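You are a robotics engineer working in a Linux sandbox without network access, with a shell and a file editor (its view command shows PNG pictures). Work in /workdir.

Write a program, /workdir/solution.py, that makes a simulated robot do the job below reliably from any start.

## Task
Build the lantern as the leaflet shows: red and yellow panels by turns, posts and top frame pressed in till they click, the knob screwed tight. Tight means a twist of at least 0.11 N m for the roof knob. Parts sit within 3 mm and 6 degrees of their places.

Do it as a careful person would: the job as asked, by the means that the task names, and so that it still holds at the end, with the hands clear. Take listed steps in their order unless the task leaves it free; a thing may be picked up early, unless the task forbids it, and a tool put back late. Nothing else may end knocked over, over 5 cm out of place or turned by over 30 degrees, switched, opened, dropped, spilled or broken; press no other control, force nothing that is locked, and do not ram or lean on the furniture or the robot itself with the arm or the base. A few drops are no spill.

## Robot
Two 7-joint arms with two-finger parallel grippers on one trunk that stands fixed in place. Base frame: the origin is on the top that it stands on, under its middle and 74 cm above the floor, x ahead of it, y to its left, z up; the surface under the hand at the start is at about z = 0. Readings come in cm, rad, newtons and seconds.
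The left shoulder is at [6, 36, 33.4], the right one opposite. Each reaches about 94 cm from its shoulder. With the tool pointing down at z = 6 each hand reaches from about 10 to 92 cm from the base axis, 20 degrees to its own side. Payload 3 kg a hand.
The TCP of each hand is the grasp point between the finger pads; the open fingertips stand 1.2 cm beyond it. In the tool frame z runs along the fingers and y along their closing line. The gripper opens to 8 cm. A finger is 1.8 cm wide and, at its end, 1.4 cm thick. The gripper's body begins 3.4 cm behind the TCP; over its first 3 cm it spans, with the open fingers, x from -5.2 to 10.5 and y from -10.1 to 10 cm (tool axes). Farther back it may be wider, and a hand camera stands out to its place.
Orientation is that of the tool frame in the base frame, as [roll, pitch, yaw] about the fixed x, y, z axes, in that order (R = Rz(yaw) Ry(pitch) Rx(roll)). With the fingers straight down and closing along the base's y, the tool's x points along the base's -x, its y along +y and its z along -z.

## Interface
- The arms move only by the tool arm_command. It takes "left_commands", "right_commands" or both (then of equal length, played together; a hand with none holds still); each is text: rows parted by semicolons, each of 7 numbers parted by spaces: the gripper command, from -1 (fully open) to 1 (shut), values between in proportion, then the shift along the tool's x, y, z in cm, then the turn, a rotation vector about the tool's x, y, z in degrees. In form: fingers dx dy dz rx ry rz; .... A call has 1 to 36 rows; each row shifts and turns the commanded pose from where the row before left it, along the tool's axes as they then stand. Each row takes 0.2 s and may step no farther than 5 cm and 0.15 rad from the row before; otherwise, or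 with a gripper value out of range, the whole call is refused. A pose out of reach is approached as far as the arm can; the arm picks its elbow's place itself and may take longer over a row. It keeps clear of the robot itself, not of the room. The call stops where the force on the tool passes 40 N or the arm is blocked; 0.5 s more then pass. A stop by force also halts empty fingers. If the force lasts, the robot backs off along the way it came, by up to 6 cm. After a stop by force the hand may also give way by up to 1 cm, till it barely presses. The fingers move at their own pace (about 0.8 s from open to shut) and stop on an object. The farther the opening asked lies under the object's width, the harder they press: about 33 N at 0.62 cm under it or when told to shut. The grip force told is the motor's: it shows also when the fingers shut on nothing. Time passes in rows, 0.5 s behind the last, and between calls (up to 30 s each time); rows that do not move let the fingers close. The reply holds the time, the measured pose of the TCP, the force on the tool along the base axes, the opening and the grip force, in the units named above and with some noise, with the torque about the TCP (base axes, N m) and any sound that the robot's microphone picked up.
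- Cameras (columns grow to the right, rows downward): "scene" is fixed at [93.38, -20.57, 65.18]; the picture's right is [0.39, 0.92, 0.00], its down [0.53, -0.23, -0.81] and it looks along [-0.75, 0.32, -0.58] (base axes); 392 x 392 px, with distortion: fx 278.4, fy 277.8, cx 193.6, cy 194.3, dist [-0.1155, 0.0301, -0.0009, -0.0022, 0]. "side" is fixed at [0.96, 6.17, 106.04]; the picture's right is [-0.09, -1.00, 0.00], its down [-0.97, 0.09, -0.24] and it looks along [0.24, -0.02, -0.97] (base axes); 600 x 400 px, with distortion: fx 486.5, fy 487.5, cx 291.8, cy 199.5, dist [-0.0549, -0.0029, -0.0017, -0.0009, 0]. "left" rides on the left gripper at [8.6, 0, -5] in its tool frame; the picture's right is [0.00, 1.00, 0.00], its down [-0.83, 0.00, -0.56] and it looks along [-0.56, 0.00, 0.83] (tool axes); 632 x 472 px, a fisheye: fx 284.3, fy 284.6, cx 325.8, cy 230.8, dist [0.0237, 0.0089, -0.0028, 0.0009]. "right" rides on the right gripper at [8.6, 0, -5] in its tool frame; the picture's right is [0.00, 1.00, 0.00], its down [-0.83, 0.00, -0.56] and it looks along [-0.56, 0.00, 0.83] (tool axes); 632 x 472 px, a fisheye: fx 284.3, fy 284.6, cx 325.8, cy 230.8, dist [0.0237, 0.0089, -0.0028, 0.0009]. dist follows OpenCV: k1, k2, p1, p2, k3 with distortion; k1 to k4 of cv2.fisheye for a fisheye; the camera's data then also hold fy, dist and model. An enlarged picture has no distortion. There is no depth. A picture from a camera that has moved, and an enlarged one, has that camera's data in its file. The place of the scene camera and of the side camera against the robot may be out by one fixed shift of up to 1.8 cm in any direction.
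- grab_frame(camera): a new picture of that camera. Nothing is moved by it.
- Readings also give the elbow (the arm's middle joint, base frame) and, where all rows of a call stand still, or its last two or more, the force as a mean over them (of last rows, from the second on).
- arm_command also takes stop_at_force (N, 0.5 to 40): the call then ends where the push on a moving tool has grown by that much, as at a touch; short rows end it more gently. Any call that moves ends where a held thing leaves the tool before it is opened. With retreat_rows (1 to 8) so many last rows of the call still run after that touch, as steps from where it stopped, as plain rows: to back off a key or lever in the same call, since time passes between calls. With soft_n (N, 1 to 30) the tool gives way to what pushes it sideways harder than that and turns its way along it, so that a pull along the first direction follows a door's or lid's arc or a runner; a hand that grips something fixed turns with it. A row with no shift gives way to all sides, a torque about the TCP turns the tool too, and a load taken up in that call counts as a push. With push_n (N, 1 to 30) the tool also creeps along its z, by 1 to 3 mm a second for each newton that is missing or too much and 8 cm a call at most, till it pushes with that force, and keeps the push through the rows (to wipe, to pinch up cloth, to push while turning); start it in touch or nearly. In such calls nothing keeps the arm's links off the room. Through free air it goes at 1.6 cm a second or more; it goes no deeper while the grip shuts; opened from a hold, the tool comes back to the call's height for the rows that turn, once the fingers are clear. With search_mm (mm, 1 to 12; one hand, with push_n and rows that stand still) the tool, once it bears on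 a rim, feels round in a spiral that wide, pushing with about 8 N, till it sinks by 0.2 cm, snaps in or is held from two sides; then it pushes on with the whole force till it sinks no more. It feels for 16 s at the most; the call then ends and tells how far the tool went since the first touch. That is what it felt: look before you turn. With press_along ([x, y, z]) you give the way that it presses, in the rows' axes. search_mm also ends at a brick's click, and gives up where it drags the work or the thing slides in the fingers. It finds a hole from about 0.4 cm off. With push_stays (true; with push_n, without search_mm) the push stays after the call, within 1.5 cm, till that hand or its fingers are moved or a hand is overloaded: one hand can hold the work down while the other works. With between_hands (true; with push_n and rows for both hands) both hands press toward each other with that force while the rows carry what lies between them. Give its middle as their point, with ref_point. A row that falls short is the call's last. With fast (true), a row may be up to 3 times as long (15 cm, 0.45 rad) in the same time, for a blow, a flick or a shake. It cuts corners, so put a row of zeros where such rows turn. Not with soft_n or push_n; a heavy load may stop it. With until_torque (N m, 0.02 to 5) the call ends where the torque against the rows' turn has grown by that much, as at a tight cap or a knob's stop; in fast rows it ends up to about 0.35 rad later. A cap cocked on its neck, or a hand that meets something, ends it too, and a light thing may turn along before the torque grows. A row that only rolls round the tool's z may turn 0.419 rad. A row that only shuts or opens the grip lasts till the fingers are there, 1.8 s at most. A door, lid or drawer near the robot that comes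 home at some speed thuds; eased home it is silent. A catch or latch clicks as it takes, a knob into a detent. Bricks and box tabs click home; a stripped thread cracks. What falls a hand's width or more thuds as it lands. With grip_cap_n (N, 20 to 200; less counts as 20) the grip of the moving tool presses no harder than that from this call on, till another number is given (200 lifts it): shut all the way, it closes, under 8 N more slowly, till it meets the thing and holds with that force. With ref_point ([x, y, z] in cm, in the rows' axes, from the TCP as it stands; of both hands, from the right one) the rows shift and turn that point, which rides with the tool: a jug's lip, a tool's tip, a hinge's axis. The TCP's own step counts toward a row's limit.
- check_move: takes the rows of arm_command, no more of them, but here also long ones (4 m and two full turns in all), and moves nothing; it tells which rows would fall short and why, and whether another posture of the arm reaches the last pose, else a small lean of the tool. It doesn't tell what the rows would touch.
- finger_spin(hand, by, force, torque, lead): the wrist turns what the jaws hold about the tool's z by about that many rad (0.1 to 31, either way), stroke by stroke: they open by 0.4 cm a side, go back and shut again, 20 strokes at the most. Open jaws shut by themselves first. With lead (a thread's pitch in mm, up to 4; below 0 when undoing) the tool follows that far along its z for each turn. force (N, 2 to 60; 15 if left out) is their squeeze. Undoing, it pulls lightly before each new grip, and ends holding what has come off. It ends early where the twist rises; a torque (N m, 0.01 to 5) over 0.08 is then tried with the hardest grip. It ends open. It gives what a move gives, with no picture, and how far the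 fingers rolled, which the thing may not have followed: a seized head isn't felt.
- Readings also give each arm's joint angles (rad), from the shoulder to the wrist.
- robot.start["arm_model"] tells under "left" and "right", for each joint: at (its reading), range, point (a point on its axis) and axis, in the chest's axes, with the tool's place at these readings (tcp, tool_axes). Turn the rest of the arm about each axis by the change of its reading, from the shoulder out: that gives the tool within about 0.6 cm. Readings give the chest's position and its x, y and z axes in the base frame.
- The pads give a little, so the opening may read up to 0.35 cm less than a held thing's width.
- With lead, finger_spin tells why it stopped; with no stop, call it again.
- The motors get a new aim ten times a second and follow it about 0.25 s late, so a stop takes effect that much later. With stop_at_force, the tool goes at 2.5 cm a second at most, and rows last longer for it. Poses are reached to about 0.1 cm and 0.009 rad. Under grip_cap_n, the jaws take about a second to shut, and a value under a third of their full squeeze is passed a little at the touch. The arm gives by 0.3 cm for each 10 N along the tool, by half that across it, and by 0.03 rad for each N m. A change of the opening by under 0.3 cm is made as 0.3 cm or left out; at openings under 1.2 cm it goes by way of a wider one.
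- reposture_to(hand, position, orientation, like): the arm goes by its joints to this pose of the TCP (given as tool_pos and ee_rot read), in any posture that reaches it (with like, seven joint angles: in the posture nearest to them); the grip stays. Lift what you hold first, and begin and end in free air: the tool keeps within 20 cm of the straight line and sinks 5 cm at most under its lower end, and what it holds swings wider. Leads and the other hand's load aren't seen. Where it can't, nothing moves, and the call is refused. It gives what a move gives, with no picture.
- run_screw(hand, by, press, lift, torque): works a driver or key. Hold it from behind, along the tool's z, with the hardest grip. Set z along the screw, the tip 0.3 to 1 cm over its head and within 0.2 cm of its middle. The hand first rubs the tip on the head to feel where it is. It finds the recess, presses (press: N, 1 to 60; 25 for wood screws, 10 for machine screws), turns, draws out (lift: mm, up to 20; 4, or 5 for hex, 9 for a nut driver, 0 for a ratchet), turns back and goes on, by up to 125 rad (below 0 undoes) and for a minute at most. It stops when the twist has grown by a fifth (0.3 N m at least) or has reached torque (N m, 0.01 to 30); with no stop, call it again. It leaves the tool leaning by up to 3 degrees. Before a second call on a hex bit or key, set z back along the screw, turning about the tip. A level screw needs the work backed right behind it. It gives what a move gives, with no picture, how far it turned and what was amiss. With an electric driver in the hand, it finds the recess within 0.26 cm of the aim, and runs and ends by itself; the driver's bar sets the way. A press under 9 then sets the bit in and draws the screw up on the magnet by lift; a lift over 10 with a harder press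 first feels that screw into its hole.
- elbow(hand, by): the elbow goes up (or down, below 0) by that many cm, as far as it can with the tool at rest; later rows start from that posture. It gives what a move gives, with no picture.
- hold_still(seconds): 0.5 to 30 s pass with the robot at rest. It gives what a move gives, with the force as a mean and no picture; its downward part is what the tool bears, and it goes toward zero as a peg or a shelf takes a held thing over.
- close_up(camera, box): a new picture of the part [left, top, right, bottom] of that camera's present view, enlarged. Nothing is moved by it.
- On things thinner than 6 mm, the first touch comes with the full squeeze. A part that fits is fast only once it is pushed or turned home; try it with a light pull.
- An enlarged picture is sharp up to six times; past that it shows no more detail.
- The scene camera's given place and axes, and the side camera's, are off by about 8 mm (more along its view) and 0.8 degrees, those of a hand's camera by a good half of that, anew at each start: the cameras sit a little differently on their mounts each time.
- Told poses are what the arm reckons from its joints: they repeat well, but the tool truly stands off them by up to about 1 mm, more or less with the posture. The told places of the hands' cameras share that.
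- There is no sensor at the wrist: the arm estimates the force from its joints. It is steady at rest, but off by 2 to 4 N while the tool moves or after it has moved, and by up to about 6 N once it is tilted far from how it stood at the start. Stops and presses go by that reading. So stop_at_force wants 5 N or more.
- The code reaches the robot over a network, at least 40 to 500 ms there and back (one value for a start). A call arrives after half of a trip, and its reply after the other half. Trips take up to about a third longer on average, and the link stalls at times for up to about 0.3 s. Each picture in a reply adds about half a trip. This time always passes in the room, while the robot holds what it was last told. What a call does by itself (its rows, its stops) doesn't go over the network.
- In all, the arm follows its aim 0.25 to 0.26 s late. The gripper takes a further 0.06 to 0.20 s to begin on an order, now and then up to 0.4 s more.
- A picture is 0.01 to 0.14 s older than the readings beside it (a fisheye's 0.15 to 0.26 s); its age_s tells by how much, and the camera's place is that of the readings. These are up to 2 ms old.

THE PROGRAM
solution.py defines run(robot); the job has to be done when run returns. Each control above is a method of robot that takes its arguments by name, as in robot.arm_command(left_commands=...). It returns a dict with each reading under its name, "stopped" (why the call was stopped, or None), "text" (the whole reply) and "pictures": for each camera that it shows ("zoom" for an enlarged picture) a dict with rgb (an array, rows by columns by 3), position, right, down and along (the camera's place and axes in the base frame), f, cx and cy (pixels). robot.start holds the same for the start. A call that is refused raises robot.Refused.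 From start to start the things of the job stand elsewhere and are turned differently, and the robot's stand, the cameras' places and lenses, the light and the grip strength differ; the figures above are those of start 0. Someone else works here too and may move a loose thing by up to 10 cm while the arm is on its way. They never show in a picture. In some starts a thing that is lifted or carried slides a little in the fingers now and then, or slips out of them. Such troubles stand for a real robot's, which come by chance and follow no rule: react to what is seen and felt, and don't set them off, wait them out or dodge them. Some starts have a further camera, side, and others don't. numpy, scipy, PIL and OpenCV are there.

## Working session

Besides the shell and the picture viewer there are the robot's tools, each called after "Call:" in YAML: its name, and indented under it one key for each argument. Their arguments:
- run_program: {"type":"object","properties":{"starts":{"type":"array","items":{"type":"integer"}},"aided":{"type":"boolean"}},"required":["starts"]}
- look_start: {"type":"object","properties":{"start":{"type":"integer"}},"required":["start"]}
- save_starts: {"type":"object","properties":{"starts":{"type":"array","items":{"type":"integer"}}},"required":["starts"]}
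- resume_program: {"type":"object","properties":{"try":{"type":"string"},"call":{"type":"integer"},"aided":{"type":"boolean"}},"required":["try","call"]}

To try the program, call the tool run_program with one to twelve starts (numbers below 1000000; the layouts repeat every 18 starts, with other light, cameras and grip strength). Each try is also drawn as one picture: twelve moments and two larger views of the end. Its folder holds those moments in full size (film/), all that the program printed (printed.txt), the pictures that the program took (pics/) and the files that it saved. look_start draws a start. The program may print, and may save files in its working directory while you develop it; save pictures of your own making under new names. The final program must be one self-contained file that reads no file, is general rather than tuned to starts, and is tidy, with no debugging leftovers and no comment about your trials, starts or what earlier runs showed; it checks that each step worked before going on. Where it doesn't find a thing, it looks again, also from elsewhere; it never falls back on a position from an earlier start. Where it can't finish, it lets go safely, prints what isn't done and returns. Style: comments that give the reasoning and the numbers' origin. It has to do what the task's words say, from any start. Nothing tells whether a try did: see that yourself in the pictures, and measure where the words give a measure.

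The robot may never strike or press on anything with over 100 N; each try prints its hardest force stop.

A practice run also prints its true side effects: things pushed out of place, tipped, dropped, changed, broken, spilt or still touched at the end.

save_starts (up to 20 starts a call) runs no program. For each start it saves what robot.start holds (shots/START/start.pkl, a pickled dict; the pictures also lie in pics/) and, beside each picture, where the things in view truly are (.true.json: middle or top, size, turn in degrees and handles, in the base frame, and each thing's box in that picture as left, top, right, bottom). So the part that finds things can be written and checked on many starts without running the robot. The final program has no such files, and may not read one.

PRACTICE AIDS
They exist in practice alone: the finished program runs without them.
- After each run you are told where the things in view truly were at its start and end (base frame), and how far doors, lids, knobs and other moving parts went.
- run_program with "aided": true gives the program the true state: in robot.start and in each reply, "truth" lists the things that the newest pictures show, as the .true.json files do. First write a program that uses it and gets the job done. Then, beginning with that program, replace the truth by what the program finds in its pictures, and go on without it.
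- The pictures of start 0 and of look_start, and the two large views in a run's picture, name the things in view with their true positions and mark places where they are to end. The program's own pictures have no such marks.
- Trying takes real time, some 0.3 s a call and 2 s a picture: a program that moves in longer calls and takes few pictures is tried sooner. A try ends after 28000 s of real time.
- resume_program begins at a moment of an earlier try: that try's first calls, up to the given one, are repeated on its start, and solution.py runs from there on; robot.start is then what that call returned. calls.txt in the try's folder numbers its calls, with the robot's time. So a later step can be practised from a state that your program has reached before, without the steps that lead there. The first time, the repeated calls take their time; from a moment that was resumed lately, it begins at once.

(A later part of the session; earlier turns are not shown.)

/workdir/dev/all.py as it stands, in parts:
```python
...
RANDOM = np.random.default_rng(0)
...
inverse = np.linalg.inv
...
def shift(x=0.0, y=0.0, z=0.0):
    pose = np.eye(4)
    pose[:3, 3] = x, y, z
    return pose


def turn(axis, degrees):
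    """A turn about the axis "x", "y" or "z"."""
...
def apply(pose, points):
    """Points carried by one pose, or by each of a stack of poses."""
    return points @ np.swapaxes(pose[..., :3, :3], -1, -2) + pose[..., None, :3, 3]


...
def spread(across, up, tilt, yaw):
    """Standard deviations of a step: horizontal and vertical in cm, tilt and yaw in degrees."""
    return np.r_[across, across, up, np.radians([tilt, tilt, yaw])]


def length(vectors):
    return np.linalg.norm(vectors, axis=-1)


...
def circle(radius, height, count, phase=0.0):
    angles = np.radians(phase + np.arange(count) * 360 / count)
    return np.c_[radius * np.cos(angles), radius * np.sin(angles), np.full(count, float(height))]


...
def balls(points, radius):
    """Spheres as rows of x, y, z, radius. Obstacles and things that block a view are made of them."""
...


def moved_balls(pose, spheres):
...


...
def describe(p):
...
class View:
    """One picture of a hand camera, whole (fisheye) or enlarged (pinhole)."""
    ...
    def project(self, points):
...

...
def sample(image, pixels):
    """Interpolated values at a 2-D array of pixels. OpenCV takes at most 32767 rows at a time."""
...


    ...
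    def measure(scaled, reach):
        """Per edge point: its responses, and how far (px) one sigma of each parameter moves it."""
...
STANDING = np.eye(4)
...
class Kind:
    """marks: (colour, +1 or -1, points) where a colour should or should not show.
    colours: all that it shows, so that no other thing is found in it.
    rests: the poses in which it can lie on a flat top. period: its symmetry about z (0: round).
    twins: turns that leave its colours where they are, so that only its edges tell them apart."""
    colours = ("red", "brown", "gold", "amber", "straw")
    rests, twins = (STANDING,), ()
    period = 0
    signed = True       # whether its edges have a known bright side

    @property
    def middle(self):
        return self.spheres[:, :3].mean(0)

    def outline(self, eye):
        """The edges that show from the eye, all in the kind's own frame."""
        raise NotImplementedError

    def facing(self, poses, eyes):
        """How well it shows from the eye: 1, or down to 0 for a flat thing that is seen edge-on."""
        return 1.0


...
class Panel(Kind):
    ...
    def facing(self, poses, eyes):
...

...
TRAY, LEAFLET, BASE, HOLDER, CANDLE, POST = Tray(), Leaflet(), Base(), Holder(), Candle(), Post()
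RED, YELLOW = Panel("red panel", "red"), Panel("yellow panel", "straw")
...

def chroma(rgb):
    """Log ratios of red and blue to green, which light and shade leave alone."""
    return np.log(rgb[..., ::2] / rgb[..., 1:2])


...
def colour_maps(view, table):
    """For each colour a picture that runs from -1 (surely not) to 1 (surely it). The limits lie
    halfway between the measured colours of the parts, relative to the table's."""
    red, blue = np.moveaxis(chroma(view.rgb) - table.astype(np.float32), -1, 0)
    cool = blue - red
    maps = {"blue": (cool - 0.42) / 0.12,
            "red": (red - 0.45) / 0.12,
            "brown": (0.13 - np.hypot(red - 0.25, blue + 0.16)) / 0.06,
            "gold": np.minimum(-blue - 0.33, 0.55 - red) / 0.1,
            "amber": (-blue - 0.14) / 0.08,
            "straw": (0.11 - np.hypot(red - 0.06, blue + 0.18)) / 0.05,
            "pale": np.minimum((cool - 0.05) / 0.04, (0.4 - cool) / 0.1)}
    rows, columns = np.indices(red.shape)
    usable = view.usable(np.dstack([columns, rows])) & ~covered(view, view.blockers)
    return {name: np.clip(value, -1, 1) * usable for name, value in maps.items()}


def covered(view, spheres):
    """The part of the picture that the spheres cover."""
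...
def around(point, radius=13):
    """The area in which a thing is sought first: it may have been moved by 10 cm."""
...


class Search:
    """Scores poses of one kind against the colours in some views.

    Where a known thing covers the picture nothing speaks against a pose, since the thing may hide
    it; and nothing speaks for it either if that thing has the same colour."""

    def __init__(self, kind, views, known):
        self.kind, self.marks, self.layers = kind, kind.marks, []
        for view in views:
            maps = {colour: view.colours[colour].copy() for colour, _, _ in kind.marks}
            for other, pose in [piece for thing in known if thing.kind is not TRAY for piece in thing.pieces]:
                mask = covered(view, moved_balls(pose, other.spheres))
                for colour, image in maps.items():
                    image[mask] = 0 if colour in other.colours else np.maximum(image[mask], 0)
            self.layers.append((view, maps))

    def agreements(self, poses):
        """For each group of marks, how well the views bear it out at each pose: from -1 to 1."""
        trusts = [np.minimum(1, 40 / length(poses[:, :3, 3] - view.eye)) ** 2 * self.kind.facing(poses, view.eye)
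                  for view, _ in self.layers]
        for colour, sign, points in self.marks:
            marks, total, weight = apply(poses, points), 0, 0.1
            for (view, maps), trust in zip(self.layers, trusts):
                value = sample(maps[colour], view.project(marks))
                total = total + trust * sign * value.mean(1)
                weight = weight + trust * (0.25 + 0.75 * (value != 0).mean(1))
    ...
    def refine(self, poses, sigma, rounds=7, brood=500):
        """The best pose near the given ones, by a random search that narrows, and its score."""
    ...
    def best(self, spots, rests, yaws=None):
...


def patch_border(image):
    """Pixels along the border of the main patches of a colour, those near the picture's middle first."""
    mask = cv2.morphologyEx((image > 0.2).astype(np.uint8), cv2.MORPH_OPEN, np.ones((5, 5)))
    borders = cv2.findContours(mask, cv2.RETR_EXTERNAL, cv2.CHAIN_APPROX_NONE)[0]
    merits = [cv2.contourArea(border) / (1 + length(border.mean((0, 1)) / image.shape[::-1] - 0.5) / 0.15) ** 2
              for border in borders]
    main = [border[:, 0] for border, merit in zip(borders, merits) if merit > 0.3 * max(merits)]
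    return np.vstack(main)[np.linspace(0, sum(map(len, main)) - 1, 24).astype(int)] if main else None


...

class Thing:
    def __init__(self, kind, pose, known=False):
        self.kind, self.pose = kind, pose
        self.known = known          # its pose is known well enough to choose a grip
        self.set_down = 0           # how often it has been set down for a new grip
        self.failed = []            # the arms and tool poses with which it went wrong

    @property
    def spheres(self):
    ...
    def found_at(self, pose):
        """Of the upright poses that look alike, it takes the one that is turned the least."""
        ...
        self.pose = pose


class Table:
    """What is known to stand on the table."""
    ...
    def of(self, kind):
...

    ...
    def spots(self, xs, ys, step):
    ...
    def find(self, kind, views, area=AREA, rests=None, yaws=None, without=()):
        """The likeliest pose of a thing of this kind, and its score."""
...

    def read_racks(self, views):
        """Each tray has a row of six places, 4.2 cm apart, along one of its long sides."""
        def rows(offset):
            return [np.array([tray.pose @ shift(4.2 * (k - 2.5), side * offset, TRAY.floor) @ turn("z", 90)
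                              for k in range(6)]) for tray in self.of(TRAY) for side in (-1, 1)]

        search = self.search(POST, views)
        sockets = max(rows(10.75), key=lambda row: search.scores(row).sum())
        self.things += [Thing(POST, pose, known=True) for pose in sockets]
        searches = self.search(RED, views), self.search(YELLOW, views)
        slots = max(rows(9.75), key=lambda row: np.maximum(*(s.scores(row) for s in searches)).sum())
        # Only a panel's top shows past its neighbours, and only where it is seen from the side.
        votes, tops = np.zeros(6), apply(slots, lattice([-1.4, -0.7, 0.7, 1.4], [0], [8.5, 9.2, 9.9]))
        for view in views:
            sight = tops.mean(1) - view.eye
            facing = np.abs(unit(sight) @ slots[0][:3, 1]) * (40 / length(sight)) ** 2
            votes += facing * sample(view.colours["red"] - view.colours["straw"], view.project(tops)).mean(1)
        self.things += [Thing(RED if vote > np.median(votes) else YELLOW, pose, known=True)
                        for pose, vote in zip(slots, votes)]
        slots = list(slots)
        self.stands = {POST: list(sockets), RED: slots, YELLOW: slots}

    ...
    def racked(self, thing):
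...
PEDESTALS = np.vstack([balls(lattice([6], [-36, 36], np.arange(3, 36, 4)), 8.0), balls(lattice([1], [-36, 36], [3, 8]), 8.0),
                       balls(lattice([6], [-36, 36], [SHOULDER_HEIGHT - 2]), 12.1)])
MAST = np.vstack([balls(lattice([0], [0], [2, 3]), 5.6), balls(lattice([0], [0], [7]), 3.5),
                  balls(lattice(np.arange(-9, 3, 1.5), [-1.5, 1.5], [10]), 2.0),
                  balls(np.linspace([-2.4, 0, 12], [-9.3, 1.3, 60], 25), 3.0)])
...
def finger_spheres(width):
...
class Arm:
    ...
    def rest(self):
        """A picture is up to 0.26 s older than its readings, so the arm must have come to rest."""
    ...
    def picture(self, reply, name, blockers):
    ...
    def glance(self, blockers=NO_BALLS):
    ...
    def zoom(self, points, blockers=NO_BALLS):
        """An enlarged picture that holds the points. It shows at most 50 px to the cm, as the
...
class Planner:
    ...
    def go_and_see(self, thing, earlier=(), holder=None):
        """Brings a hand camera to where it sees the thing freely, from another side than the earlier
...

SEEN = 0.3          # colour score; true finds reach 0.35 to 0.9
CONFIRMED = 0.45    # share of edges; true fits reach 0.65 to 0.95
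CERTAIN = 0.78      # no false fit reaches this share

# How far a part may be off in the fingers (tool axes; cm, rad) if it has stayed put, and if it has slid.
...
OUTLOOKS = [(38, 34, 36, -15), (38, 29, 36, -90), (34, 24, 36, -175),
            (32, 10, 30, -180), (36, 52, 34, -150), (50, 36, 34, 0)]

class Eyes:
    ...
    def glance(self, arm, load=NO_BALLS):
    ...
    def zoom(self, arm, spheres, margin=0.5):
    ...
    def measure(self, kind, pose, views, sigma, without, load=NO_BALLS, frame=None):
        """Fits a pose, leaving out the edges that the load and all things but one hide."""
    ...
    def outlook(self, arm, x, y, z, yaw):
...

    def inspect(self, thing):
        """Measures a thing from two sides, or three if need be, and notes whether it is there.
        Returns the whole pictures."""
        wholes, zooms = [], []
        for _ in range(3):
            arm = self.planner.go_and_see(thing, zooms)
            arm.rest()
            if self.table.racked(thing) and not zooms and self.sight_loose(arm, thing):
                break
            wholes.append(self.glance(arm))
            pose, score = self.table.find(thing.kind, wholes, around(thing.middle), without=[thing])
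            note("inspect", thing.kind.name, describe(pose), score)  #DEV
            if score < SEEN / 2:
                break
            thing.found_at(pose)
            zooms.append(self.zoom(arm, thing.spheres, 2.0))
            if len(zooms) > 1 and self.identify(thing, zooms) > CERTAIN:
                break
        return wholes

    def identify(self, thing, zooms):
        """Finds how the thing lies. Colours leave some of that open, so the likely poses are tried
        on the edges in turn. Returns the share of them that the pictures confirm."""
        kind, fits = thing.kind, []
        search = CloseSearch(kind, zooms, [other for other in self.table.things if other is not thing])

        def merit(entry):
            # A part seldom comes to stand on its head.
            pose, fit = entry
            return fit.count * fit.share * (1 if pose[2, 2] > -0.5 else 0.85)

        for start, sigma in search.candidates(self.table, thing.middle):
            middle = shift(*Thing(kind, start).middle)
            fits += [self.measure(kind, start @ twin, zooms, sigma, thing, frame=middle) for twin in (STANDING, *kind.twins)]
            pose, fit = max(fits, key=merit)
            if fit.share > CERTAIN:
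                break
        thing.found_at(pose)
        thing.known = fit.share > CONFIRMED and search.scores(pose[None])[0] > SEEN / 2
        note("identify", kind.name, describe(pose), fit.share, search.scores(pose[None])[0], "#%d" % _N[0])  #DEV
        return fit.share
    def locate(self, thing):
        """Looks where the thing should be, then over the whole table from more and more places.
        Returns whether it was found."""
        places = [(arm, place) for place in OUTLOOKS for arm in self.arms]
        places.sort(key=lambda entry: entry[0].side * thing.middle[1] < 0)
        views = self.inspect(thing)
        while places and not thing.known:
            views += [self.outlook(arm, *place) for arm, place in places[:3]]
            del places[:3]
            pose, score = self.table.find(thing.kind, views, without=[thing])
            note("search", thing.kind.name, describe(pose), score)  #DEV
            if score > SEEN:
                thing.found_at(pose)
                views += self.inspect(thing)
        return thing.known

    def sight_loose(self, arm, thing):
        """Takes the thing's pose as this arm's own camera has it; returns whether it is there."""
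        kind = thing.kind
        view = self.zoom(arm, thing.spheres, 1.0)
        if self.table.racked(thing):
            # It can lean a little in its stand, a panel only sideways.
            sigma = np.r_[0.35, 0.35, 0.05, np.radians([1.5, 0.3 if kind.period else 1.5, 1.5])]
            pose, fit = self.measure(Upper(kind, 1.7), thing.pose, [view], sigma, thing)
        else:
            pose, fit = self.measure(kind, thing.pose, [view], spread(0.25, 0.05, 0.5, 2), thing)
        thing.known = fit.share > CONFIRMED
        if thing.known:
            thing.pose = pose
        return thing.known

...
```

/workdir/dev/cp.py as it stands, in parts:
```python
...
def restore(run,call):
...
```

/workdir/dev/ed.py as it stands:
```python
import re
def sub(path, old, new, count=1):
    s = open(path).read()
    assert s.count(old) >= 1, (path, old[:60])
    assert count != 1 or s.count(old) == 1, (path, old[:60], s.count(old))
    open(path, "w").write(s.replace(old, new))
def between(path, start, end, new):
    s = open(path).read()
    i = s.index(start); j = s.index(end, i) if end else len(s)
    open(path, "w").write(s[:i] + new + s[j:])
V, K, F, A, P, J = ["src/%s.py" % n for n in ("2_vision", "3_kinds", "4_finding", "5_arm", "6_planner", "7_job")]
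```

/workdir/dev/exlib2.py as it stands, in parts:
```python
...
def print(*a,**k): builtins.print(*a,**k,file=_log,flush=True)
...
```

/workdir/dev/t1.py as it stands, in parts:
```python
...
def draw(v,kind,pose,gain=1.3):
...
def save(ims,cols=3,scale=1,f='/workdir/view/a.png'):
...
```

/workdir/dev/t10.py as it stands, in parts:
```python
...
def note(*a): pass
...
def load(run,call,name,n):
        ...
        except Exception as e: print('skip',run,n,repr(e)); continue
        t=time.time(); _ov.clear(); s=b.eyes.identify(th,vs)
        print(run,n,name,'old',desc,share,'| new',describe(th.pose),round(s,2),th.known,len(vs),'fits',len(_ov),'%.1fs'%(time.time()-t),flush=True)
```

```bash
cd /workdir; cat > /tmp/e2.py <<'EOF'
exec(open("dev/ed.py").read())
between(F,'''def patch_border(''','''class Thing:''','''def patch_near(view, image, point, radius):
    """Pixels along the border of the main patches of a colour round a point, and their area in cm2."""
    scale, centre = view.picture["f"] / length(point - view.eye), view.project(point)
    mask = cv2.morphologyEx((image > 0.2).astype(np.uint8), cv2.MORPH_OPEN, np.ones((3, 3)))
    borders = [border[:, 0] for border in cv2.findContours(mask, cv2.RETR_EXTERNAL, cv2.CHAIN_APPROX_NONE)[0]]
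    areas = np.array([cv2.contourArea(border) / scale ** 2 * (length(border.mean(0) - centre) < radius * scale)
                      for border in borders] + [0])
    main = np.flatnonzero(areas > max(0.15, 0.2 * areas.max()))
    if not len(main):
        return None, 0
    border = np.vstack([borders[k] for k in main])
    return border[np.linspace(0, len(border) - 1, 24).astype(int)], areas[main].sum()


class CloseSearch(Search):
    """A search for a part whose place is roughly known, but which may lie anyhow.

    From some sides the marks beside a small part lie in front of it. So these are left out, and a
    pose has to account for the part's whole patch of colour instead."""

    def __init__(self, thing, views, table):
        kind = thing.kind
        super().__init__(kind, views, [other for other in table.things if other is not thing])
        self.table, self.guess = table, apply(thing.pose, kind.marks[0][2]).mean(0)
        radius = 2 + 0.6 * np.ptp(kind.marks[0][2], axis=0).max()
        patches = [(view, *patch_near(view, maps[kind.marks[0][0]], self.guess, radius)) for view, maps in self.layers]
        largest = max(area for _, _, area in patches)
        self.borders = [(view, border) for view, border, area in patches if area > 0.15 * largest and kind.small]
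        if self.borders:
            self.marks = kind.marks[:1]

    def agreements(self, poses):
        yield from super().agreements(poses)
        centres, misses = apply(poses, self.kind.spheres[:, :3]), []
        for view, border in self.borders:
            apart = cdist(view.project(centres).reshape(-1, 2), border).reshape(len(poses), -1, len(border))
            apart *= (length(centres - view.eye) / view.picture["f"])[..., None]
            misses.append(np.clip((apart - self.kind.spheres[:, 3:]).min(1), 0, 1.5).mean(1))
        if misses:
            yield 1 - 3 * np.mean(misses, axis=0)

    def askew(self, anchor):
        """The best poses that differ from one another, however turned: a part may lean on another thing."""
        poses = np.tile(np.eye(4), (3000, 1, 1))
        poses[:, :3, :3] = Rotation.random(len(poses), random_state=RANDOM).as_matrix()
        poses[:, :3, 3] = anchor - apply(poses, self.marks[0][2]).mean(1)
        poses = poses[np.argsort(-self.scores(poses))]
        for _ in range(4):
            yield self.refine(poses[:1], spread(0.6, 0.6, 10, 10), 9, 200)
            alike = poses[:, :3, 2] @ poses[0, :3, 2] > 0.9
            poses = poses[~(alike & (np.abs(poses[:, :3, 1] @ poses[0, :3, 1]) > (0.9 if self.kind.period else -1)))]

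    def candidates(self):
        """Likely poses, the best first, each with how far it may be off. Lying level counts for more."""
        # The anchor is the point in space that shows in the middle of the patches.
        anchor = least_squares(lambda point: np.concatenate(
            [point - self.guess] + [view.project(point) - border.mean(0) for view, border in self.borders]), self.guess).x
        seeds = list(self.seeds(self.table.spots(*around(anchor, 3.5), 0.5), self.kind.rests))
        top = max(scores[0] for _, scores in seeds)
        found = [(*self.refine(poses, spread(0.3, 0, 0, 4), 4, 100), spread(0.3, 0.08, 0.7, 5))
                 for poses, scores in seeds if scores[0] > top - 0.3]
        found += [(pose, score - 0.1, spread(0.4, 0.4, 5, 5)) for pose, score in self.askew(anchor)]
        found.sort(key=lambda entry: -entry[1])
        return [(pose, sigma) for pose, score, sigma in found[:30] if score > found[0][1] - 0.2]


class Blot(Kind):
    """Just a bit of a kind's colour, at any height: that shows however the part has come to lie."""
    spheres = balls(np.zeros((1, 3)), 0.3)
    rests = [shift(0, 0, height) for height in (1, 2.5, 4, 6, 9, 13)]

    def __init__(self, kind):
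        self.marks = [(kind.marks[0][0], 1, circle(0.25, 0, 3))]


''')
sub(K,'''    def outline(self, eye):
        """The edges that show''','''    @property
    def small(self):
        """Small parts may land in any of several ways."""
        return len(self.rests) > 1

    def outline(self, eye):
        """The edges that show''')
sub(F,'''    def read_racks(''','''    def seek(self, thing, views, area, least):
        """Moves the thing's pose to where it shows best; returns whether it shows well enough."""
        pose, score = self.find(thing.kind, views, area, without=[thing])
        note("seek", thing.kind.name, describe(pose), score)  #DEV
        if thing.kind.small and score < 0.45:
            blot, strength = self.find(Blot(thing.kind), views, area, without=[thing])
            note("  blot", describe(blot), strength)  #DEV
            if strength > 0.55:
                marks = apply(pose, thing.kind.marks[0][2])
                pose, score = shift(*(blot[:3, 3] - marks.mean(0))) @ pose, strength
        if score > least:
            thing.found_at(pose)
        return score > least

    def read_racks(''')
between(J,'''    def inspect(''','''    def sight_loose(''','''    def inspect(self, thing):
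        """Measures a thing from two sides, or more if need be, and notes whether it is there.
        Returns the whole pictures."""
        wholes, zooms = [], []
        for _ in range(4):
            arm = self.planner.go_and_see(thing, zooms)
            arm.rest()
            if self.table.racked(thing) and not zooms and self.sight_loose(arm, thing):
                break
            wholes.append(self.glance(arm))
            if not self.table.seek(thing, wholes, around(thing.middle), SEEN / 2):
                break
            search = CloseSearch(thing, wholes, self.table)
            candidates = search.candidates()
            thing.found_at(candidates[0][0])
            zooms.append(self.zoom(arm, thing.spheres, 2.0))
            if len(zooms) > 1 and self.identify(thing, zooms, search, candidates) > CERTAIN:
                break
        return wholes

    def identify(self, thing, zooms, search, candidates):
        """Finds how the thing lies. Colours leave some of that open, so the likely poses are tried
        on the edges in turn. Returns the share of them that the pictures confirm."""
        kind, fits = thing.kind, []

        def merit(entry):
            # A part seldom comes to stand on its head.
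            pose, fit = entry
            return fit.count * fit.share * (1 if pose[2, 2] > -0.5 else 0.85)

        for start, sigma in candidates:
            middle = shift(*Thing(kind, start).middle)
            fits += [self.measure(kind, start @ twin, zooms, sigma, thing, frame=middle)
                     for twin in (STANDING, *kind.twins)]
            pose, fit = max(fits, key=merit)
            if fit.share > CERTAIN:
                break
        thing.found_at(pose)
        thing.known = fit.share > CONFIRMED and search.scores(pose[None])[0] > SEEN
        note("identify", kind.name, describe(pose), fit.share, search.scores(pose[None])[0], "#%d" % _N[0])  #DEV
        return fit.share

    def locate(self, thing):
        """Looks where the thing should be, then over the whole table from more and more places.
        Returns whether it was found."""
        places = [(arm, place) for place in OUTLOOKS for arm in self.arms]
        places.sort(key=lambda entry: entry[0].side * thing.middle[1] < 0)
        views = self.inspect(thing)
        while places and not thing.known:
            views += [self.outlook(arm, *place) for arm, place in places[:3]]
            del places[:3]
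            if self.table.seek(thing, views, Table.AREA, SEEN):
                views += self.inspect(thing)
        return thing.known

''')
EOF
python3 /tmp/e2.py; python3 - <<'EOF'
s=open('/workdir/dev/t10.py').read()
s=s.replace("s=b.eyes.identify(th,vs)","ok=b.table.seek(th,wh,around(th.middle),SEEN/2); se=CloseSearch(th,wh,b.table); s=b.eyes.identify(th,vs,se,se.candidates()); sc=se.scores(th.pose[None])[0]").replace("th.known,len(vs)","'col %.2f'%sc,th.known,len(vs)")
open('/workdir/dev/t10.py','w').write(s)
EOF
timeout 570 python3 dev/t10.py 034_start43:8 034_start44:8 034_start41:8 034_start40 034_start51 034_start46 034_start48 034_start49
```

```text
034_start43 10 candle holder old (23.48 42.89 -0.05 T0.2 y10.9) 0.858 | new (23.47 42.88 -0.07 T0.4 y179.3) 0.85 col 0.69 True 2 fits 2 1.0s
034_start43 15 candle holder old (20.87 46.70 -0.08 T0.2 y-10.7) 0.923 | new (20.88 46.70 -0.08 T0.2 y-5.8) 0.92 col 0.63 True 2 fits 2 0.8s
034_start43 20 candle old (16.81 -5.15 -0.06 T0.1 y-17.5) 0.933 | new (16.81 -5.15 -0.06 T0.1 y0.0) 0.93 col 0.96 True 2 fits 1 0.8s
034_start43 96 top frame old (39.85 15.96 0.58 T0.2 y29.7) 0.908 | new (39.85 15.96 0.58 T0.2 y29.7) 0.9 col 0.78 True 2 fits 1 0.4s
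034_start43 103 roof old (36.52 -27.18 0.56 T0.1 y-6.4) 0.951 | new (36.51 -27.18 0.56 T0.1 y-6.0) 0.95 col 0.81 True 2 fits 1 0.4s
034_start43 114 knob old (13.09 -23.33 2.53 t63.7 h136 y-160) 0.477 | new (12.66 -23.40 1.26 t90.0 h143 y-37) 0.89 col 0.92 True 2 fits 1 0.5s
034_start43 118 knob old (12.90 -23.26 2.11 t74.4 h138 y129) 0.448 | new (12.67 -23.37 1.29 t90.1 h143 y-37) 0.89 col 0.89 True 3 fits 1 0.9s
034_start43 122 knob old (13.37 -24.06 0.04 T0.1 y-12.7) 0.302 | new (12.68 -23.42 1.27 t90.0 h143 y-37) 0.88 col 0.93 True 2 fits 1 0.5s
034_start44 10 candle holder old (10.44 22.16 -0.04 T0.3 y-5.1) 0.877 | new (10.44 22.15 -0.03 T0.6 y-17.4) 0.88 col 0.62 True 2 fits 2 1.1s
034_start44 18 candle old (26.57 27.60 0.56 T0.1 y12.2) 0.816 | new (26.59 27.57 0.53 T0.1 y0.0) 0.83 col 0.96 True 2 fits 1 0.7s
034_start44 53 red panel old (32.51 26.47 4.91 t74.1 h138 y-13) 0.361 | new (34.33 30.09 3.15 t90.9 h151 y-30) 0.43 col 0.17 False 2 fits 56 6.3s
034_start44 61 red panel old (34.05 25.06 0.81 t89.7 h-149 y-36) 0.219 | new (45.65 25.85 0.76 t90.0 h0 y142) 0.37 col 0.20 False 3 fits 60 6.3s
034_start41 17 red panel old (36.59 5.89 0.85 t90.0 h-180 y0) 0.358 | new (41.19 12.74 2.60 T82.9 y-93.4) 0.56 col 0.78 True 2 fits 20 1.7s
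034_start41 25 red panel old (40.80 4.33 0.63 T0.5 y93.3) 0.26 | new (40.55 12.72 3.85 t91.4 h92 y-88) 0.83 col 0.87 True 3 fits 2 1.5s
034_start41 33 red panel old (43.11 10.44 0.62 T0.5 y4.0) 0.275 | new (40.45 12.86 3.76 t91.3 h92 y-88) 0.87 col 0.90 True 2 fits 2 1.3s
034_start41 41 red panel old (39.31 5.55 0.09 T26.1 y40.1) 0.312 | new (40.43 12.85 3.81 t91.4 h92 y-88) 0.83 col 0.90 True 3 fits 2 2.1s
034_start41 49 red panel old (42.42 15.12 0.75 t90.1 h92 y-12) 0.373 | new (40.45 12.80 3.70 t91.4 h92 y92) 0.82 col 0.81 True 2 fits 6 1.0s
034_start41 57 red panel old (45.55 13.02 0.73 t90.0 h31 y3) 0.302 | new (40.43 12.81 3.77 t91.3 h92 y92) 0.84 col 0.89 True 3 fits 2 1.5s
034_start41 65 red panel old (41.60 11.95 1.80 t91.1 h92 y-86) 0.462 | new (40.49 12.81 3.75 t91.3 h92 y92) 0.91 col 0.77 True 2 fits 4 1.7s
034_start41 73 red panel old (37.18 3.57 0.77 t90.0 h-121 y113) 0.146 | new (40.50 12.80 3.80 t91.3 h92 y-88) 0.89 col 0.82 True 3 fits 2 2.3s
034_start40 10 candle holder old (25.06 -6.91 -0.05 T0.3 y-20.4) 0.892 | new (25.06 -6.91 -0.05 T0.3 y-4.1) 0.89 col 0.71 True 2 fits 2 0.7s
034_start40 19 candle holder old (35.66 -8.64 2.39 T0.4 y-9.0) 0.744 | new (35.66 -8.69 2.46 T1.7 y-36.7) 0.75 col 0.48 True 2 fits 10 1.8s
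034_start40 27 candle holder old (35.67 -8.64 2.40 T0.3 y3.8) 0.726 | new (35.66 -8.69 2.44 T1.6 y-32.9) 0.73 col 0.45 True 3 fits 10 2.6s
034_start40 35 candle old (12.19 11.36 -0.07 T0.1 y20.7) 0.888 | new (12.19 11.35 -0.07 T0.1 y0.0) 0.86 col 0.96 True 2 fits 1 0.7s
034_start40 38 candle old (33.68 5.66 0.59 T0.2 y-17.0) 0.814 | new (32.89 4.50 2.34 t90.1 h-124 y56) 0.6 col 0.29 False 2 fits 28 2.8s
034_start40 51 post old (48.09 -18.43 0.59 t90.0 h155 y-25) 0.352 | new (55.22 -21.74 0.62 t89.8 h-25 y-25) 0.96 col 0.93 True 2 fits 2 0.7s
034_start40 53 post old (55.23 -21.74 0.63 t89.8 h-25 y-25) 0.975 | new (55.22 -21.74 0.64 t89.8 h-25 y155) 0.97 col 0.96 True 3 fits 2 1.0s
034_start51 15 post old (42.73 1.62 3.69 t90.7 h82 y73) 0.166 | new (37.82 -14.77 3.00 t90.0 h-51 y129) 0.26 col 0.16 False 2 fits 58 6.1s
034_start51 23 post old (42.90 0.82 3.27 t91.2 h81 y-96) 0.161 | new (41.09 -13.33 2.95 t89.9 h-98 y-98) 0.22 col 0.08 False 3 fits 56 11.0s
034_start51 29 post old (43.43 -30.43 1.11 T82.3 y77.9) 0.987 | new (43.43 -30.42 1.08 T82.2 y-114.9) 0.98 col 0.96 True 2 fits 6 1.1s
034_start46 10 candle holder old (31.99 52.18 -0.05 T0.3 y0.6) 0.847 | new (31.99 52.18 -0.05 T0.3 y-1.1) 0.86 col 0.69 True 2 fits 2 0.7s
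034_start46 21 candle old (57.33 29.91 -0.04 T0.1 y-9.4) 0.775 | new (57.33 29.91 -0.05 T0.1 y-9.2) 0.76 col 0.81 True 2 fits 5 0.9s
034_start46 24 candle old (57.33 29.90 -0.06 T0.2 y3.6) 0.751 | new (57.34 29.89 -0.08 T0.2 y-121.7) 0.75 col 0.89 True 3 fits 5 1.2s
034_start48 10 candle holder old (4.88 8.15 -0.01 T0.2 y-2.9) 0.811 | new (4.88 8.14 -0.01 T0.2 y3.9) 0.82 col 0.63 True 2 fits 2 0.7s
034_start48 18 candle old (20.44 5.93 -0.05 T0.3 y7.7) 0.921 | new (20.44 5.92 -0.05 T0.3 y0.0) 0.92 col 0.96 True 2 fits 1 0.7s
034_start48 72 top frame old (37.81 22.04 0.61 T0.2 y25.1) 0.905 | new (37.81 22.04 0.61 T0.2 y25.1) 0.9 col 0.77 True 2 fits 1 0.4s
034_start48 79 roof old (36.54 -22.28 0.56 T0.1 y-10.0) 0.951 | new (36.54 -22.28 0.56 T0.1 y8.8) 0.95 col 0.84 True 2 fits 1 0.4s
034_start48 85 knob old (13.65 -12.39 1.27 t89.9 h164 y-16) 0.936 | new (13.65 -12.39 1.27 t89.9 h164 y-16) 0.93 col 0.93 True 2 fits 1 0.5s
034_start48 92 knob old (36.96 29.96 0.60 T0.0 y6.7) 0.988 | new (36.95 29.96 0.60 T0.0 y1.9) 1.0 col 0.91 True 2 fits 1 0.5s
034_start49 10 candle holder old (18.04 17.75 -0.02 T0.4 y1.1) 0.857 | new (18.04 17.75 -0.02 T0.4 y2.2) 0.86 col 0.69 True 2 fits 10 1.7s
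034_start49 18 candle old (19.95 -1.00 -0.06 T0.3 y-4.4) 0.843 | new (19.95 -1.00 -0.06 T0.3 y0.0) 0.83 col 0.96 True 2 fits 1 0.8s
034_start49 20 candle old (18.93 6.05 -0.08 T0.1 y10.8) 0.85 | new (18.93 6.05 -0.08 T0.1 y0.0) 0.86 col 0.96 True 2 fits 1 1.0s
034_start49 73 top frame old (43.47 19.02 0.59 T0.2 y-1.4) 0.924 | new (43.47 19.02 0.60 T0.1 y-1.4) 0.94 col 0.90 True 2 fits 1 0.4s
034_start49 80 roof old (41.42 -27.09 0.56 T0.1 y-2.6) 0.99 | new (41.42 -27.10 0.56 T0.1 y-1.5) 0.99 col 0.94 True 2 fits 1 0.4s
034_start49 88 knob old (14.74 -21.62 0.02 T0.0 y15.7) 0.322 | new (15.84 -21.55 1.27 t89.9 h-3 y177) 0.92 col 0.93 True 2 fits 1 0.5s
034_start49 92 knob old (14.72 -21.54 0.07 T0.0 y38.5) 0.399 | new (15.84 -21.56 1.28 t89.8 h-3 y177) 0.91 col 0.93 True 3 fits 1 0.5s
034_start49 96 knob old (14.76 -21.55 0.02 T0.0 y-21.8) 0.358 | new (15.83 -21.57 1.27 t89.9 h-3 y177) 0.93 col 0.94 True 2 fits 1 0.3s
034_start49 100 knob old (15.71 -21.02 0.71 T73.0 y-106.9) 0.35 | new (15.85 -21.53 1.34 t89.9 h-3 y177) 0.89 col 0.92 True 3 fits 1 0.5s
034_start49 104 knob old (14.73 -21.61 0.03 T0.0 y8.9) 0.318 | new (15.83 -21.55 1.27 t89.9 h-3 y177) 0.91 col 0.94 True 2 fits 1 0.6s
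034_start49 106 knob old (15.82 -21.57 1.27 t89.8 h-3 y177) 0.918 | new (15.83 -21.55 1.27 t89.8 h-3 y177) 0.91 col 0.94 True 3 fits 1 0.8s
034_start49 117 knob old (40.35 24.04 1.87 t90.0 h-30 y150) 0.939 | new (40.34 24.05 1.86 t90.0 h-30 y150) 0.94 col 0.95 True 2 fits 1 0.6s
034_start49 121 knob old (36.89 -32.90 0.60 T0.1 y20.0) 0.937 | new (36.88 -32.90 0.60 T0.1 y2.9) 0.95 col 0.88 True 2 fits 1 0.5s
```

```bash
cd /workdir; cat > /tmp/v.py <<'EOF'
import sys
src=open('/workdir/dev/t10.py').read().split("if __name__")[0]; exec(src)
import json
note=_note if '_note' in dir() else (lambda *a: print(*a))
def wholes(run,call,lo,hi):
    b=restore(run,call); out=[]
    for p in sorted(glob.glob('/workdir/runs/'+run+'/pics/*.png'),key=lambda p:int(os.path.basename(p).split('_')[0])):
        n=int(os.path.basename(p).split('_')[0])
        if lo<=n<=hi and 'zoom' not in p:
            arm=b.arms['right' in os.path.basename(p)]
            u=View(dict(json.load(open(p[:-3]+'json')),rgb=cv2.imread(p)[...,::-1].copy()),arm.mount); u.blockers=np.vstack([PEDESTALS,MAST,moved_balls(u.told@inverse(arm.camera),finger_spheres(8))]); u.colours=colour_maps(u,arm.table); out.append(u); u.n=n
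    return b,out
b,vs=wholes('034_start44',403,403,600); print([v.n for v in vs])
th=[t for t in b.table.of(RED) if not t.known][0]
for k in (1,2,3,6,9):
    t=time.time(); p0=th.pose; b.table.seek(th,vs[:k],around(th.middle) if k<4 else Table.AREA,SEEN); print(k,time.time()-t); th.pose=p0
save([draw(v,th.kind,th.pose,1) for v in vs[:9]],3,0.8,'/tmp/a.png')
EOF
python3 /tmp/v.py
```

```text
[452, 459, 465, 470, 474, 478, 483, 487, 494, 500, 505, 509, 513, 517, 524]
seek red panel (44.04 23.15 2.80 t90.0 h-58 y122) 0.4146617853710818
  blot (41.55 28.28 4.60 T0.0 y25.4) 0.9090909090909091
1 0.10372328758239746
seek red panel (43.55 27.17 2.80 t90.0 h-7 y173) 0.37581633536619297
  blot (41.43 28.17 4.60 T0.0 y-18.8) 0.7407407407407407
2 0.2458946704864502
seek red panel (35.35 25.13 2.80 t90.0 h-152 y28) 0.3491076853994668
  blot (41.42 28.19 4.60 T0.0 y-11.8) 0.6245878711342812
3 0.22612404823303223
seek red panel (43.31 23.40 2.80 t90.0 h-54 y126) 0.3448015226407216
  blot (35.53 3.91 3.40 T0.0 y26.7) 0.5871442401720579
6 4.664327144622803
seek red panel (30.01 -1.54 2.55 t90.0 h-125 y100) 0.24505746360624336
  blot (35.26 3.54 3.40 T0.0 y26.0) 0.6271325501322311
9 8.646401405334473
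```

View /tmp/a.png

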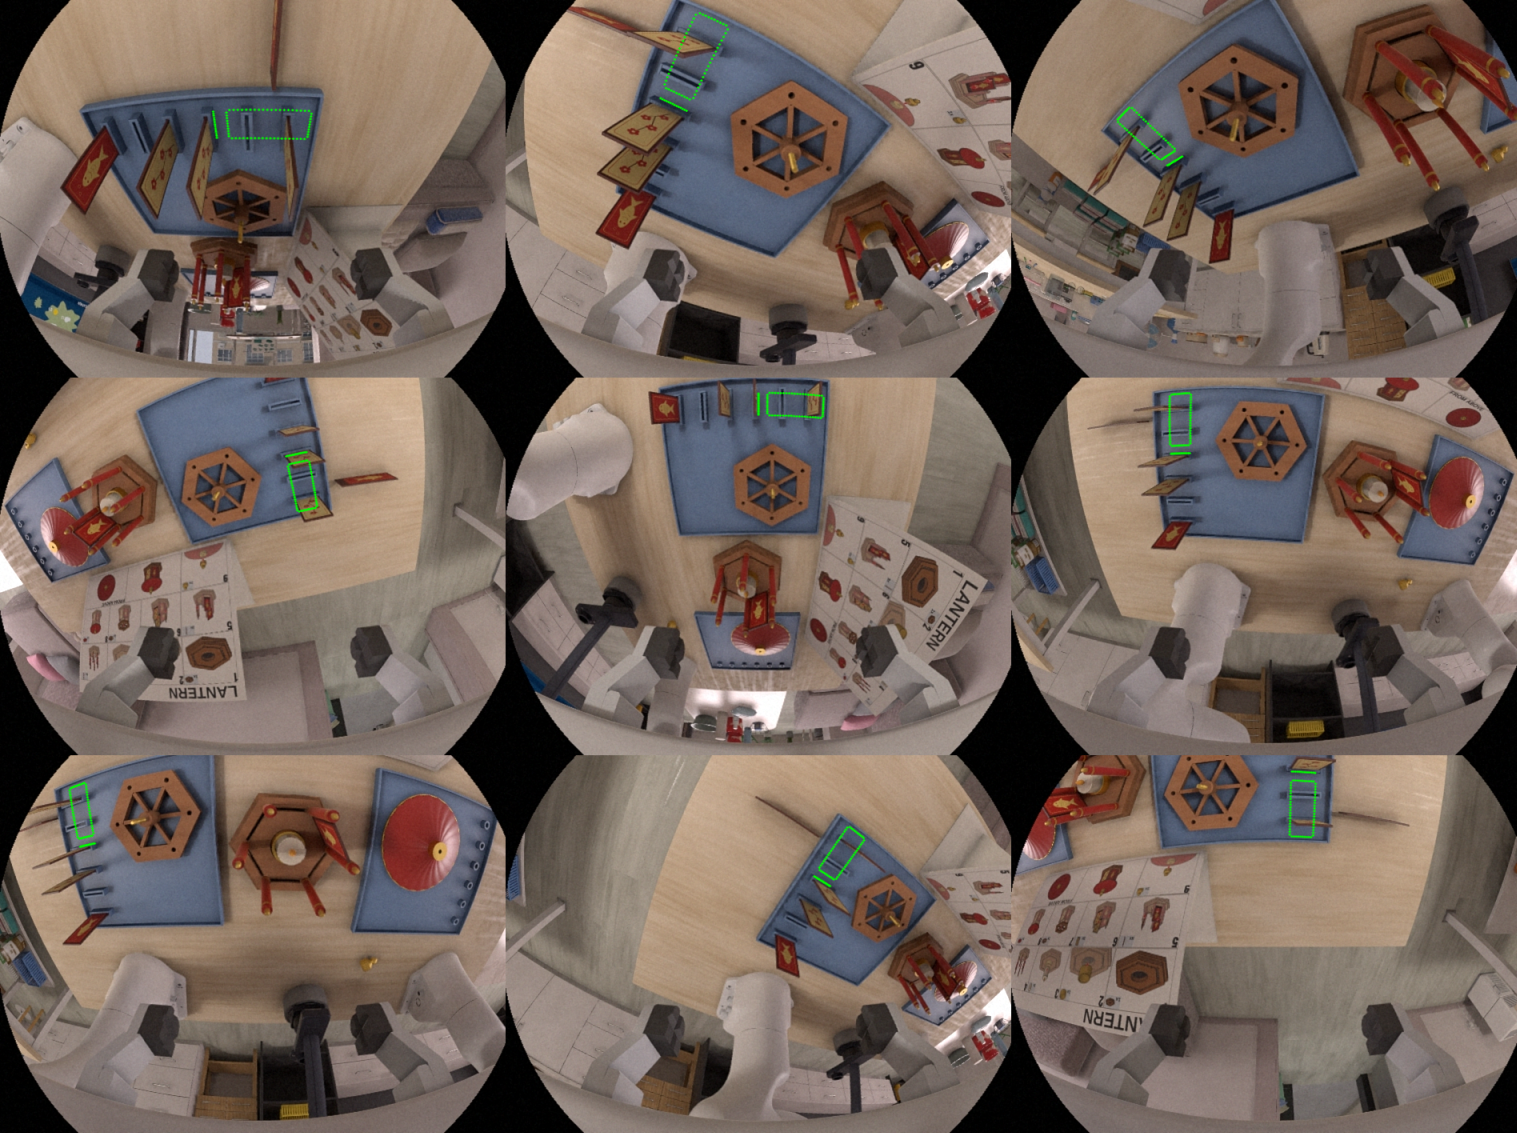

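```bash
cd /workdir; cat > /tmp/e3.py <<'EOF'
exec(open("dev/ed.py").read())
sub(F,'''    """For each colour a picture that runs from -1 (surely not) to 1 (surely it). The limits lie
    halfway between the measured colours of the parts, relative to the table's."""''','''    """For each colour a picture that runs from -1 (surely not) over 1 (it) to 2 (vividly it). The
    limits lie halfway between the measured colours of the parts, relative to the table's."""''')
sub(F,"np.clip(value, -1, 1) * usable","np.clip(value, -1, 2) * usable")
between(F,'''    Where a known thing covers''','''    def agreements(''','''    Where a known thing covers the picture nothing speaks against a pose, since the thing may hide
    it. Only a vivid colour speaks for it there, and none that the thing has itself."""

    def __init__(self, kind, views, known):
        self.kind, self.marks, self.layers = kind, kind.marks, []
        for view in views:
            maps = {colour: np.minimum(view.colours[colour], 1) for colour, _, _ in kind.marks}
            pieces = [(other, covered(view, moved_balls(pose, other.spheres)))
                      for thing in known if thing.kind is not TRAY for other, pose in thing.pieces]
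            for colour, image in maps.items():
                for other, mask in sorted(pieces, key=lambda piece: colour in piece[0].colours):
                    image[mask] = np.maximum(view.colours[colour][mask] - 1, 0) * (colour not in other.colours)
            self.layers.append((view, maps))

''')
sub(F,'''            votes += facing * sample(view.colours["red"] - view.colours["straw"], view.project(tops)).mean(1)''','''            redness = np.minimum(view.colours["red"], 1) - np.minimum(view.colours["straw"], 1)
            votes += facing * sample(redness, view.project(tops)).mean(1)''')
sub(J,'''            (32, 10, 30, -180), (36, 52, 34, -150), (50, 36, 34, 0)]''','''            (52, 44, 32, -170), (29, 54, 34, -10), (32, 10, 30, -180), (52, 14, 36, -150)]''')
between(J,'''        wholes, zooms = [], []
        for _ in range(4):''','''        return wholes
''','''        wholes, zooms = [], []
        for _ in range(4):
            arm = self.planner.go_and_see(thing, wholes)
            arm.rest()
            if self.table.racked(thing) and not wholes and self.sight_loose(arm, thing):
                break
            wholes.append(self.glance(arm))
            if self.table.seek(thing, wholes, around(thing.middle), SEEN):
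                search = CloseSearch(thing, wholes, self.table)
                candidates = search.candidates()
                thing.found_at(candidates[0][0])
                zooms.append(self.zoom(arm, thing.spheres, 2.0))
                enough = CERTAIN if len(zooms) == 2 else 0.65
                if len(zooms) > 1 and self.identify(thing, zooms, search, candidates) > enough:
                    break
            elif len(wholes) > 1:       # from one side alone, it may be hidden or edge-on
                break
''')
sub(J,'''            if self.table.seek(thing, views, Table.AREA, SEEN):''','''            if self.table.seek(thing, views, Table.AREA):''')
sub(J,"around(thing.middle), SEEN):","around(thing.middle)):")
sub(F,"def seek(self, thing, views, area, least):","def seek(self, thing, views, area):")
sub(F,'''        if score > least:
            thing.found_at(pose)
        return score > least''','''        if score > SEEN:
            thing.found_at(pose)
        return score > SEEN''')
sub(J,'''SEEN = 0.3          # colour score; true finds reach 0.35 to 0.9
''','')
sub(F,'''def chroma(rgb):''','''SEEN = 0.3          # colour score; true finds reach 0.35 to 0.9


def chroma(rgb):''')
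EOF
python3 /tmp/e3.py; sed -i 's/around(th.middle),SEEN\/2)/around(th.middle))/' dev/t10.py; sed -i 's/else Table.AREA,SEEN)/else Table.AREA)/; /^save/d' /tmp/v.py; cat >> /tmp/v.py <<'EOF'
se=b.table.search(RED,vs[:9],th)
p,s=se.best(b.table.spots((36,46),(46,58),0.3),[RED.rests[2]],[80,85,90,95,100]); print(describe(p),s)
for k,(v,m) in enumerate(se.layers):
    print(k,v.eye,RED.facing(p,v.eye),[sample(m['red'],v.project(apply(p[None],pts))).round(1) for _,_,pts in RED.marks])
EOF
python3 /tmp/v.py
```

```text
[452, 459, 465, 470, 474, 478, 483, 487, 494, 500, 505, 509, 513, 517, 524]
seek red panel (43.84 22.93 2.80 t90.0 h-62 y118) 0.33287811710646276
  blot (42.70 29.39 4.60 T0.0 y-3.2) 0.5555555721124014
1 0.17682123184204102
seek red panel (41.93 22.86 2.80 t90.0 h-114 y66) 0.251515157520771
  blot (44.20 44.91 9.60 T0.0 y2.2) 0.5087396833631727
2 0.2326045036315918
seek red panel (44.51 41.35 0.60 T0.0 y54.0) 0.20720097704305376
  blot (44.20 44.91 9.60 T0.0 y1.2) 0.43395236134529114
3 0.30126047134399414
seek red panel (36.44 23.27 0.75 t90.0 h-130 y95) 0.21249362321324627
  blot (28.52 -64.59 4.00 T0.0 y33.9) 0.49383860921207057
6 6.5451555252075195
seek red panel (38.20 34.99 0.75 t90.0 h91 y-44) 0.1967079981629434
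  blot (35.14 12.27 15.40 T0.0 y6.3) 0.2937720980613038
9 8.935624599456787
(42.73 46.93 2.20 t90.0 h-91 y89) 0.4154589566623673
0 [41.617 55.081 21.799] 0.0 [array([[ 0.1, -0.1, -0.7, -0.9, -0. , -0. , -0. , -1. , -1. , -0. , -0. , -0. ]], dtype=float32), array([[-0.4, -0.9, -0. , -0.9, -1. , -0. , -1. , -0. , -1. , -0. ]], dtype=float32)]
1 [47.019 34.465 25.922] 0.20036126527056608 [array([[-1., -1., -1., -0., -0., -0.,  0.,  1., -1., -1., -0.,  0.]], dtype=float32), array([[-1. , -0. , -0. ,  0. , -0.5, -0. ,  0. , -0. ,  0. ,  0. ]], dtype=float32)]
2 [48.818 16.352 24.675] 0.21775089129572966 [array([[0., 0., 0., 0., 0., 0., 0., 0., 0., 0., 0., 0.]], dtype=float32), array([[0., 0., 0., 0., 0., 0., 0., 0., 0., 0.]], dtype=float32)]
3 [30.264 35.777 40.633] 0.722002231512798 [array([[ 0.7,  0.9,  0.8,  0.3,  1. ,  0.9,  1. ,  0.6,  0.5, -1. , -0. ,  0.8]], dtype=float32), array([[-1., -1., -1., -1., -1., -1., -1., -1., -1., -1.]], dtype=float32)]
4 [37.696 37.132 40.805] 0.06454387504205306 [array([[-0., -0., -0., -0., -0., -0., -0., -0., -0., -0., -0., -0.]], dtype=float32), array([[-0., -0., -0., -0., -0., -0., -0., -0., -0., -0.]], dtype=float32)]
5 [41.97  25.024 40.695] 0.0 [array([[-1., -1., -1., -1., -1., -1., -1., -1., -1., -1., -1., -1.]], dtype=float32), array([[-1., -1., -1., -1., -1., -1., -1., -1., -1., -1.]], dtype=float32)]
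6 [40.082 10.396 34.577] 0.0 [array([[-0., -0., -0., -0., -0., -0., -0., -0., -0., -0., -0., -0.]], dtype=float32), array([[-0., -0., -0., -0., -0., -0., -0., -0., -0., -0.]], dtype=float32)]
7 [42.938 56.301 38.643] 0.0 [array([[-1., -1., -1., -1., -1., -1., -1., -1., -1., -1., -1., -1.]], dtype=float32), array([[-1., -1., -1., -1., -1., -1., -1., -1., -1., -1.]], dtype=float32)]
8 [41.955 35.843 38.732] 0.0 [array([[-1., -1., -1., -1., -1., -1., -1., -1., -1., -1., -1., -1.]], dtype=float32), array([[-1., -1., -1., -1., -1., -1., -1., -1., -1., -1.]], dtype=float32)]
```

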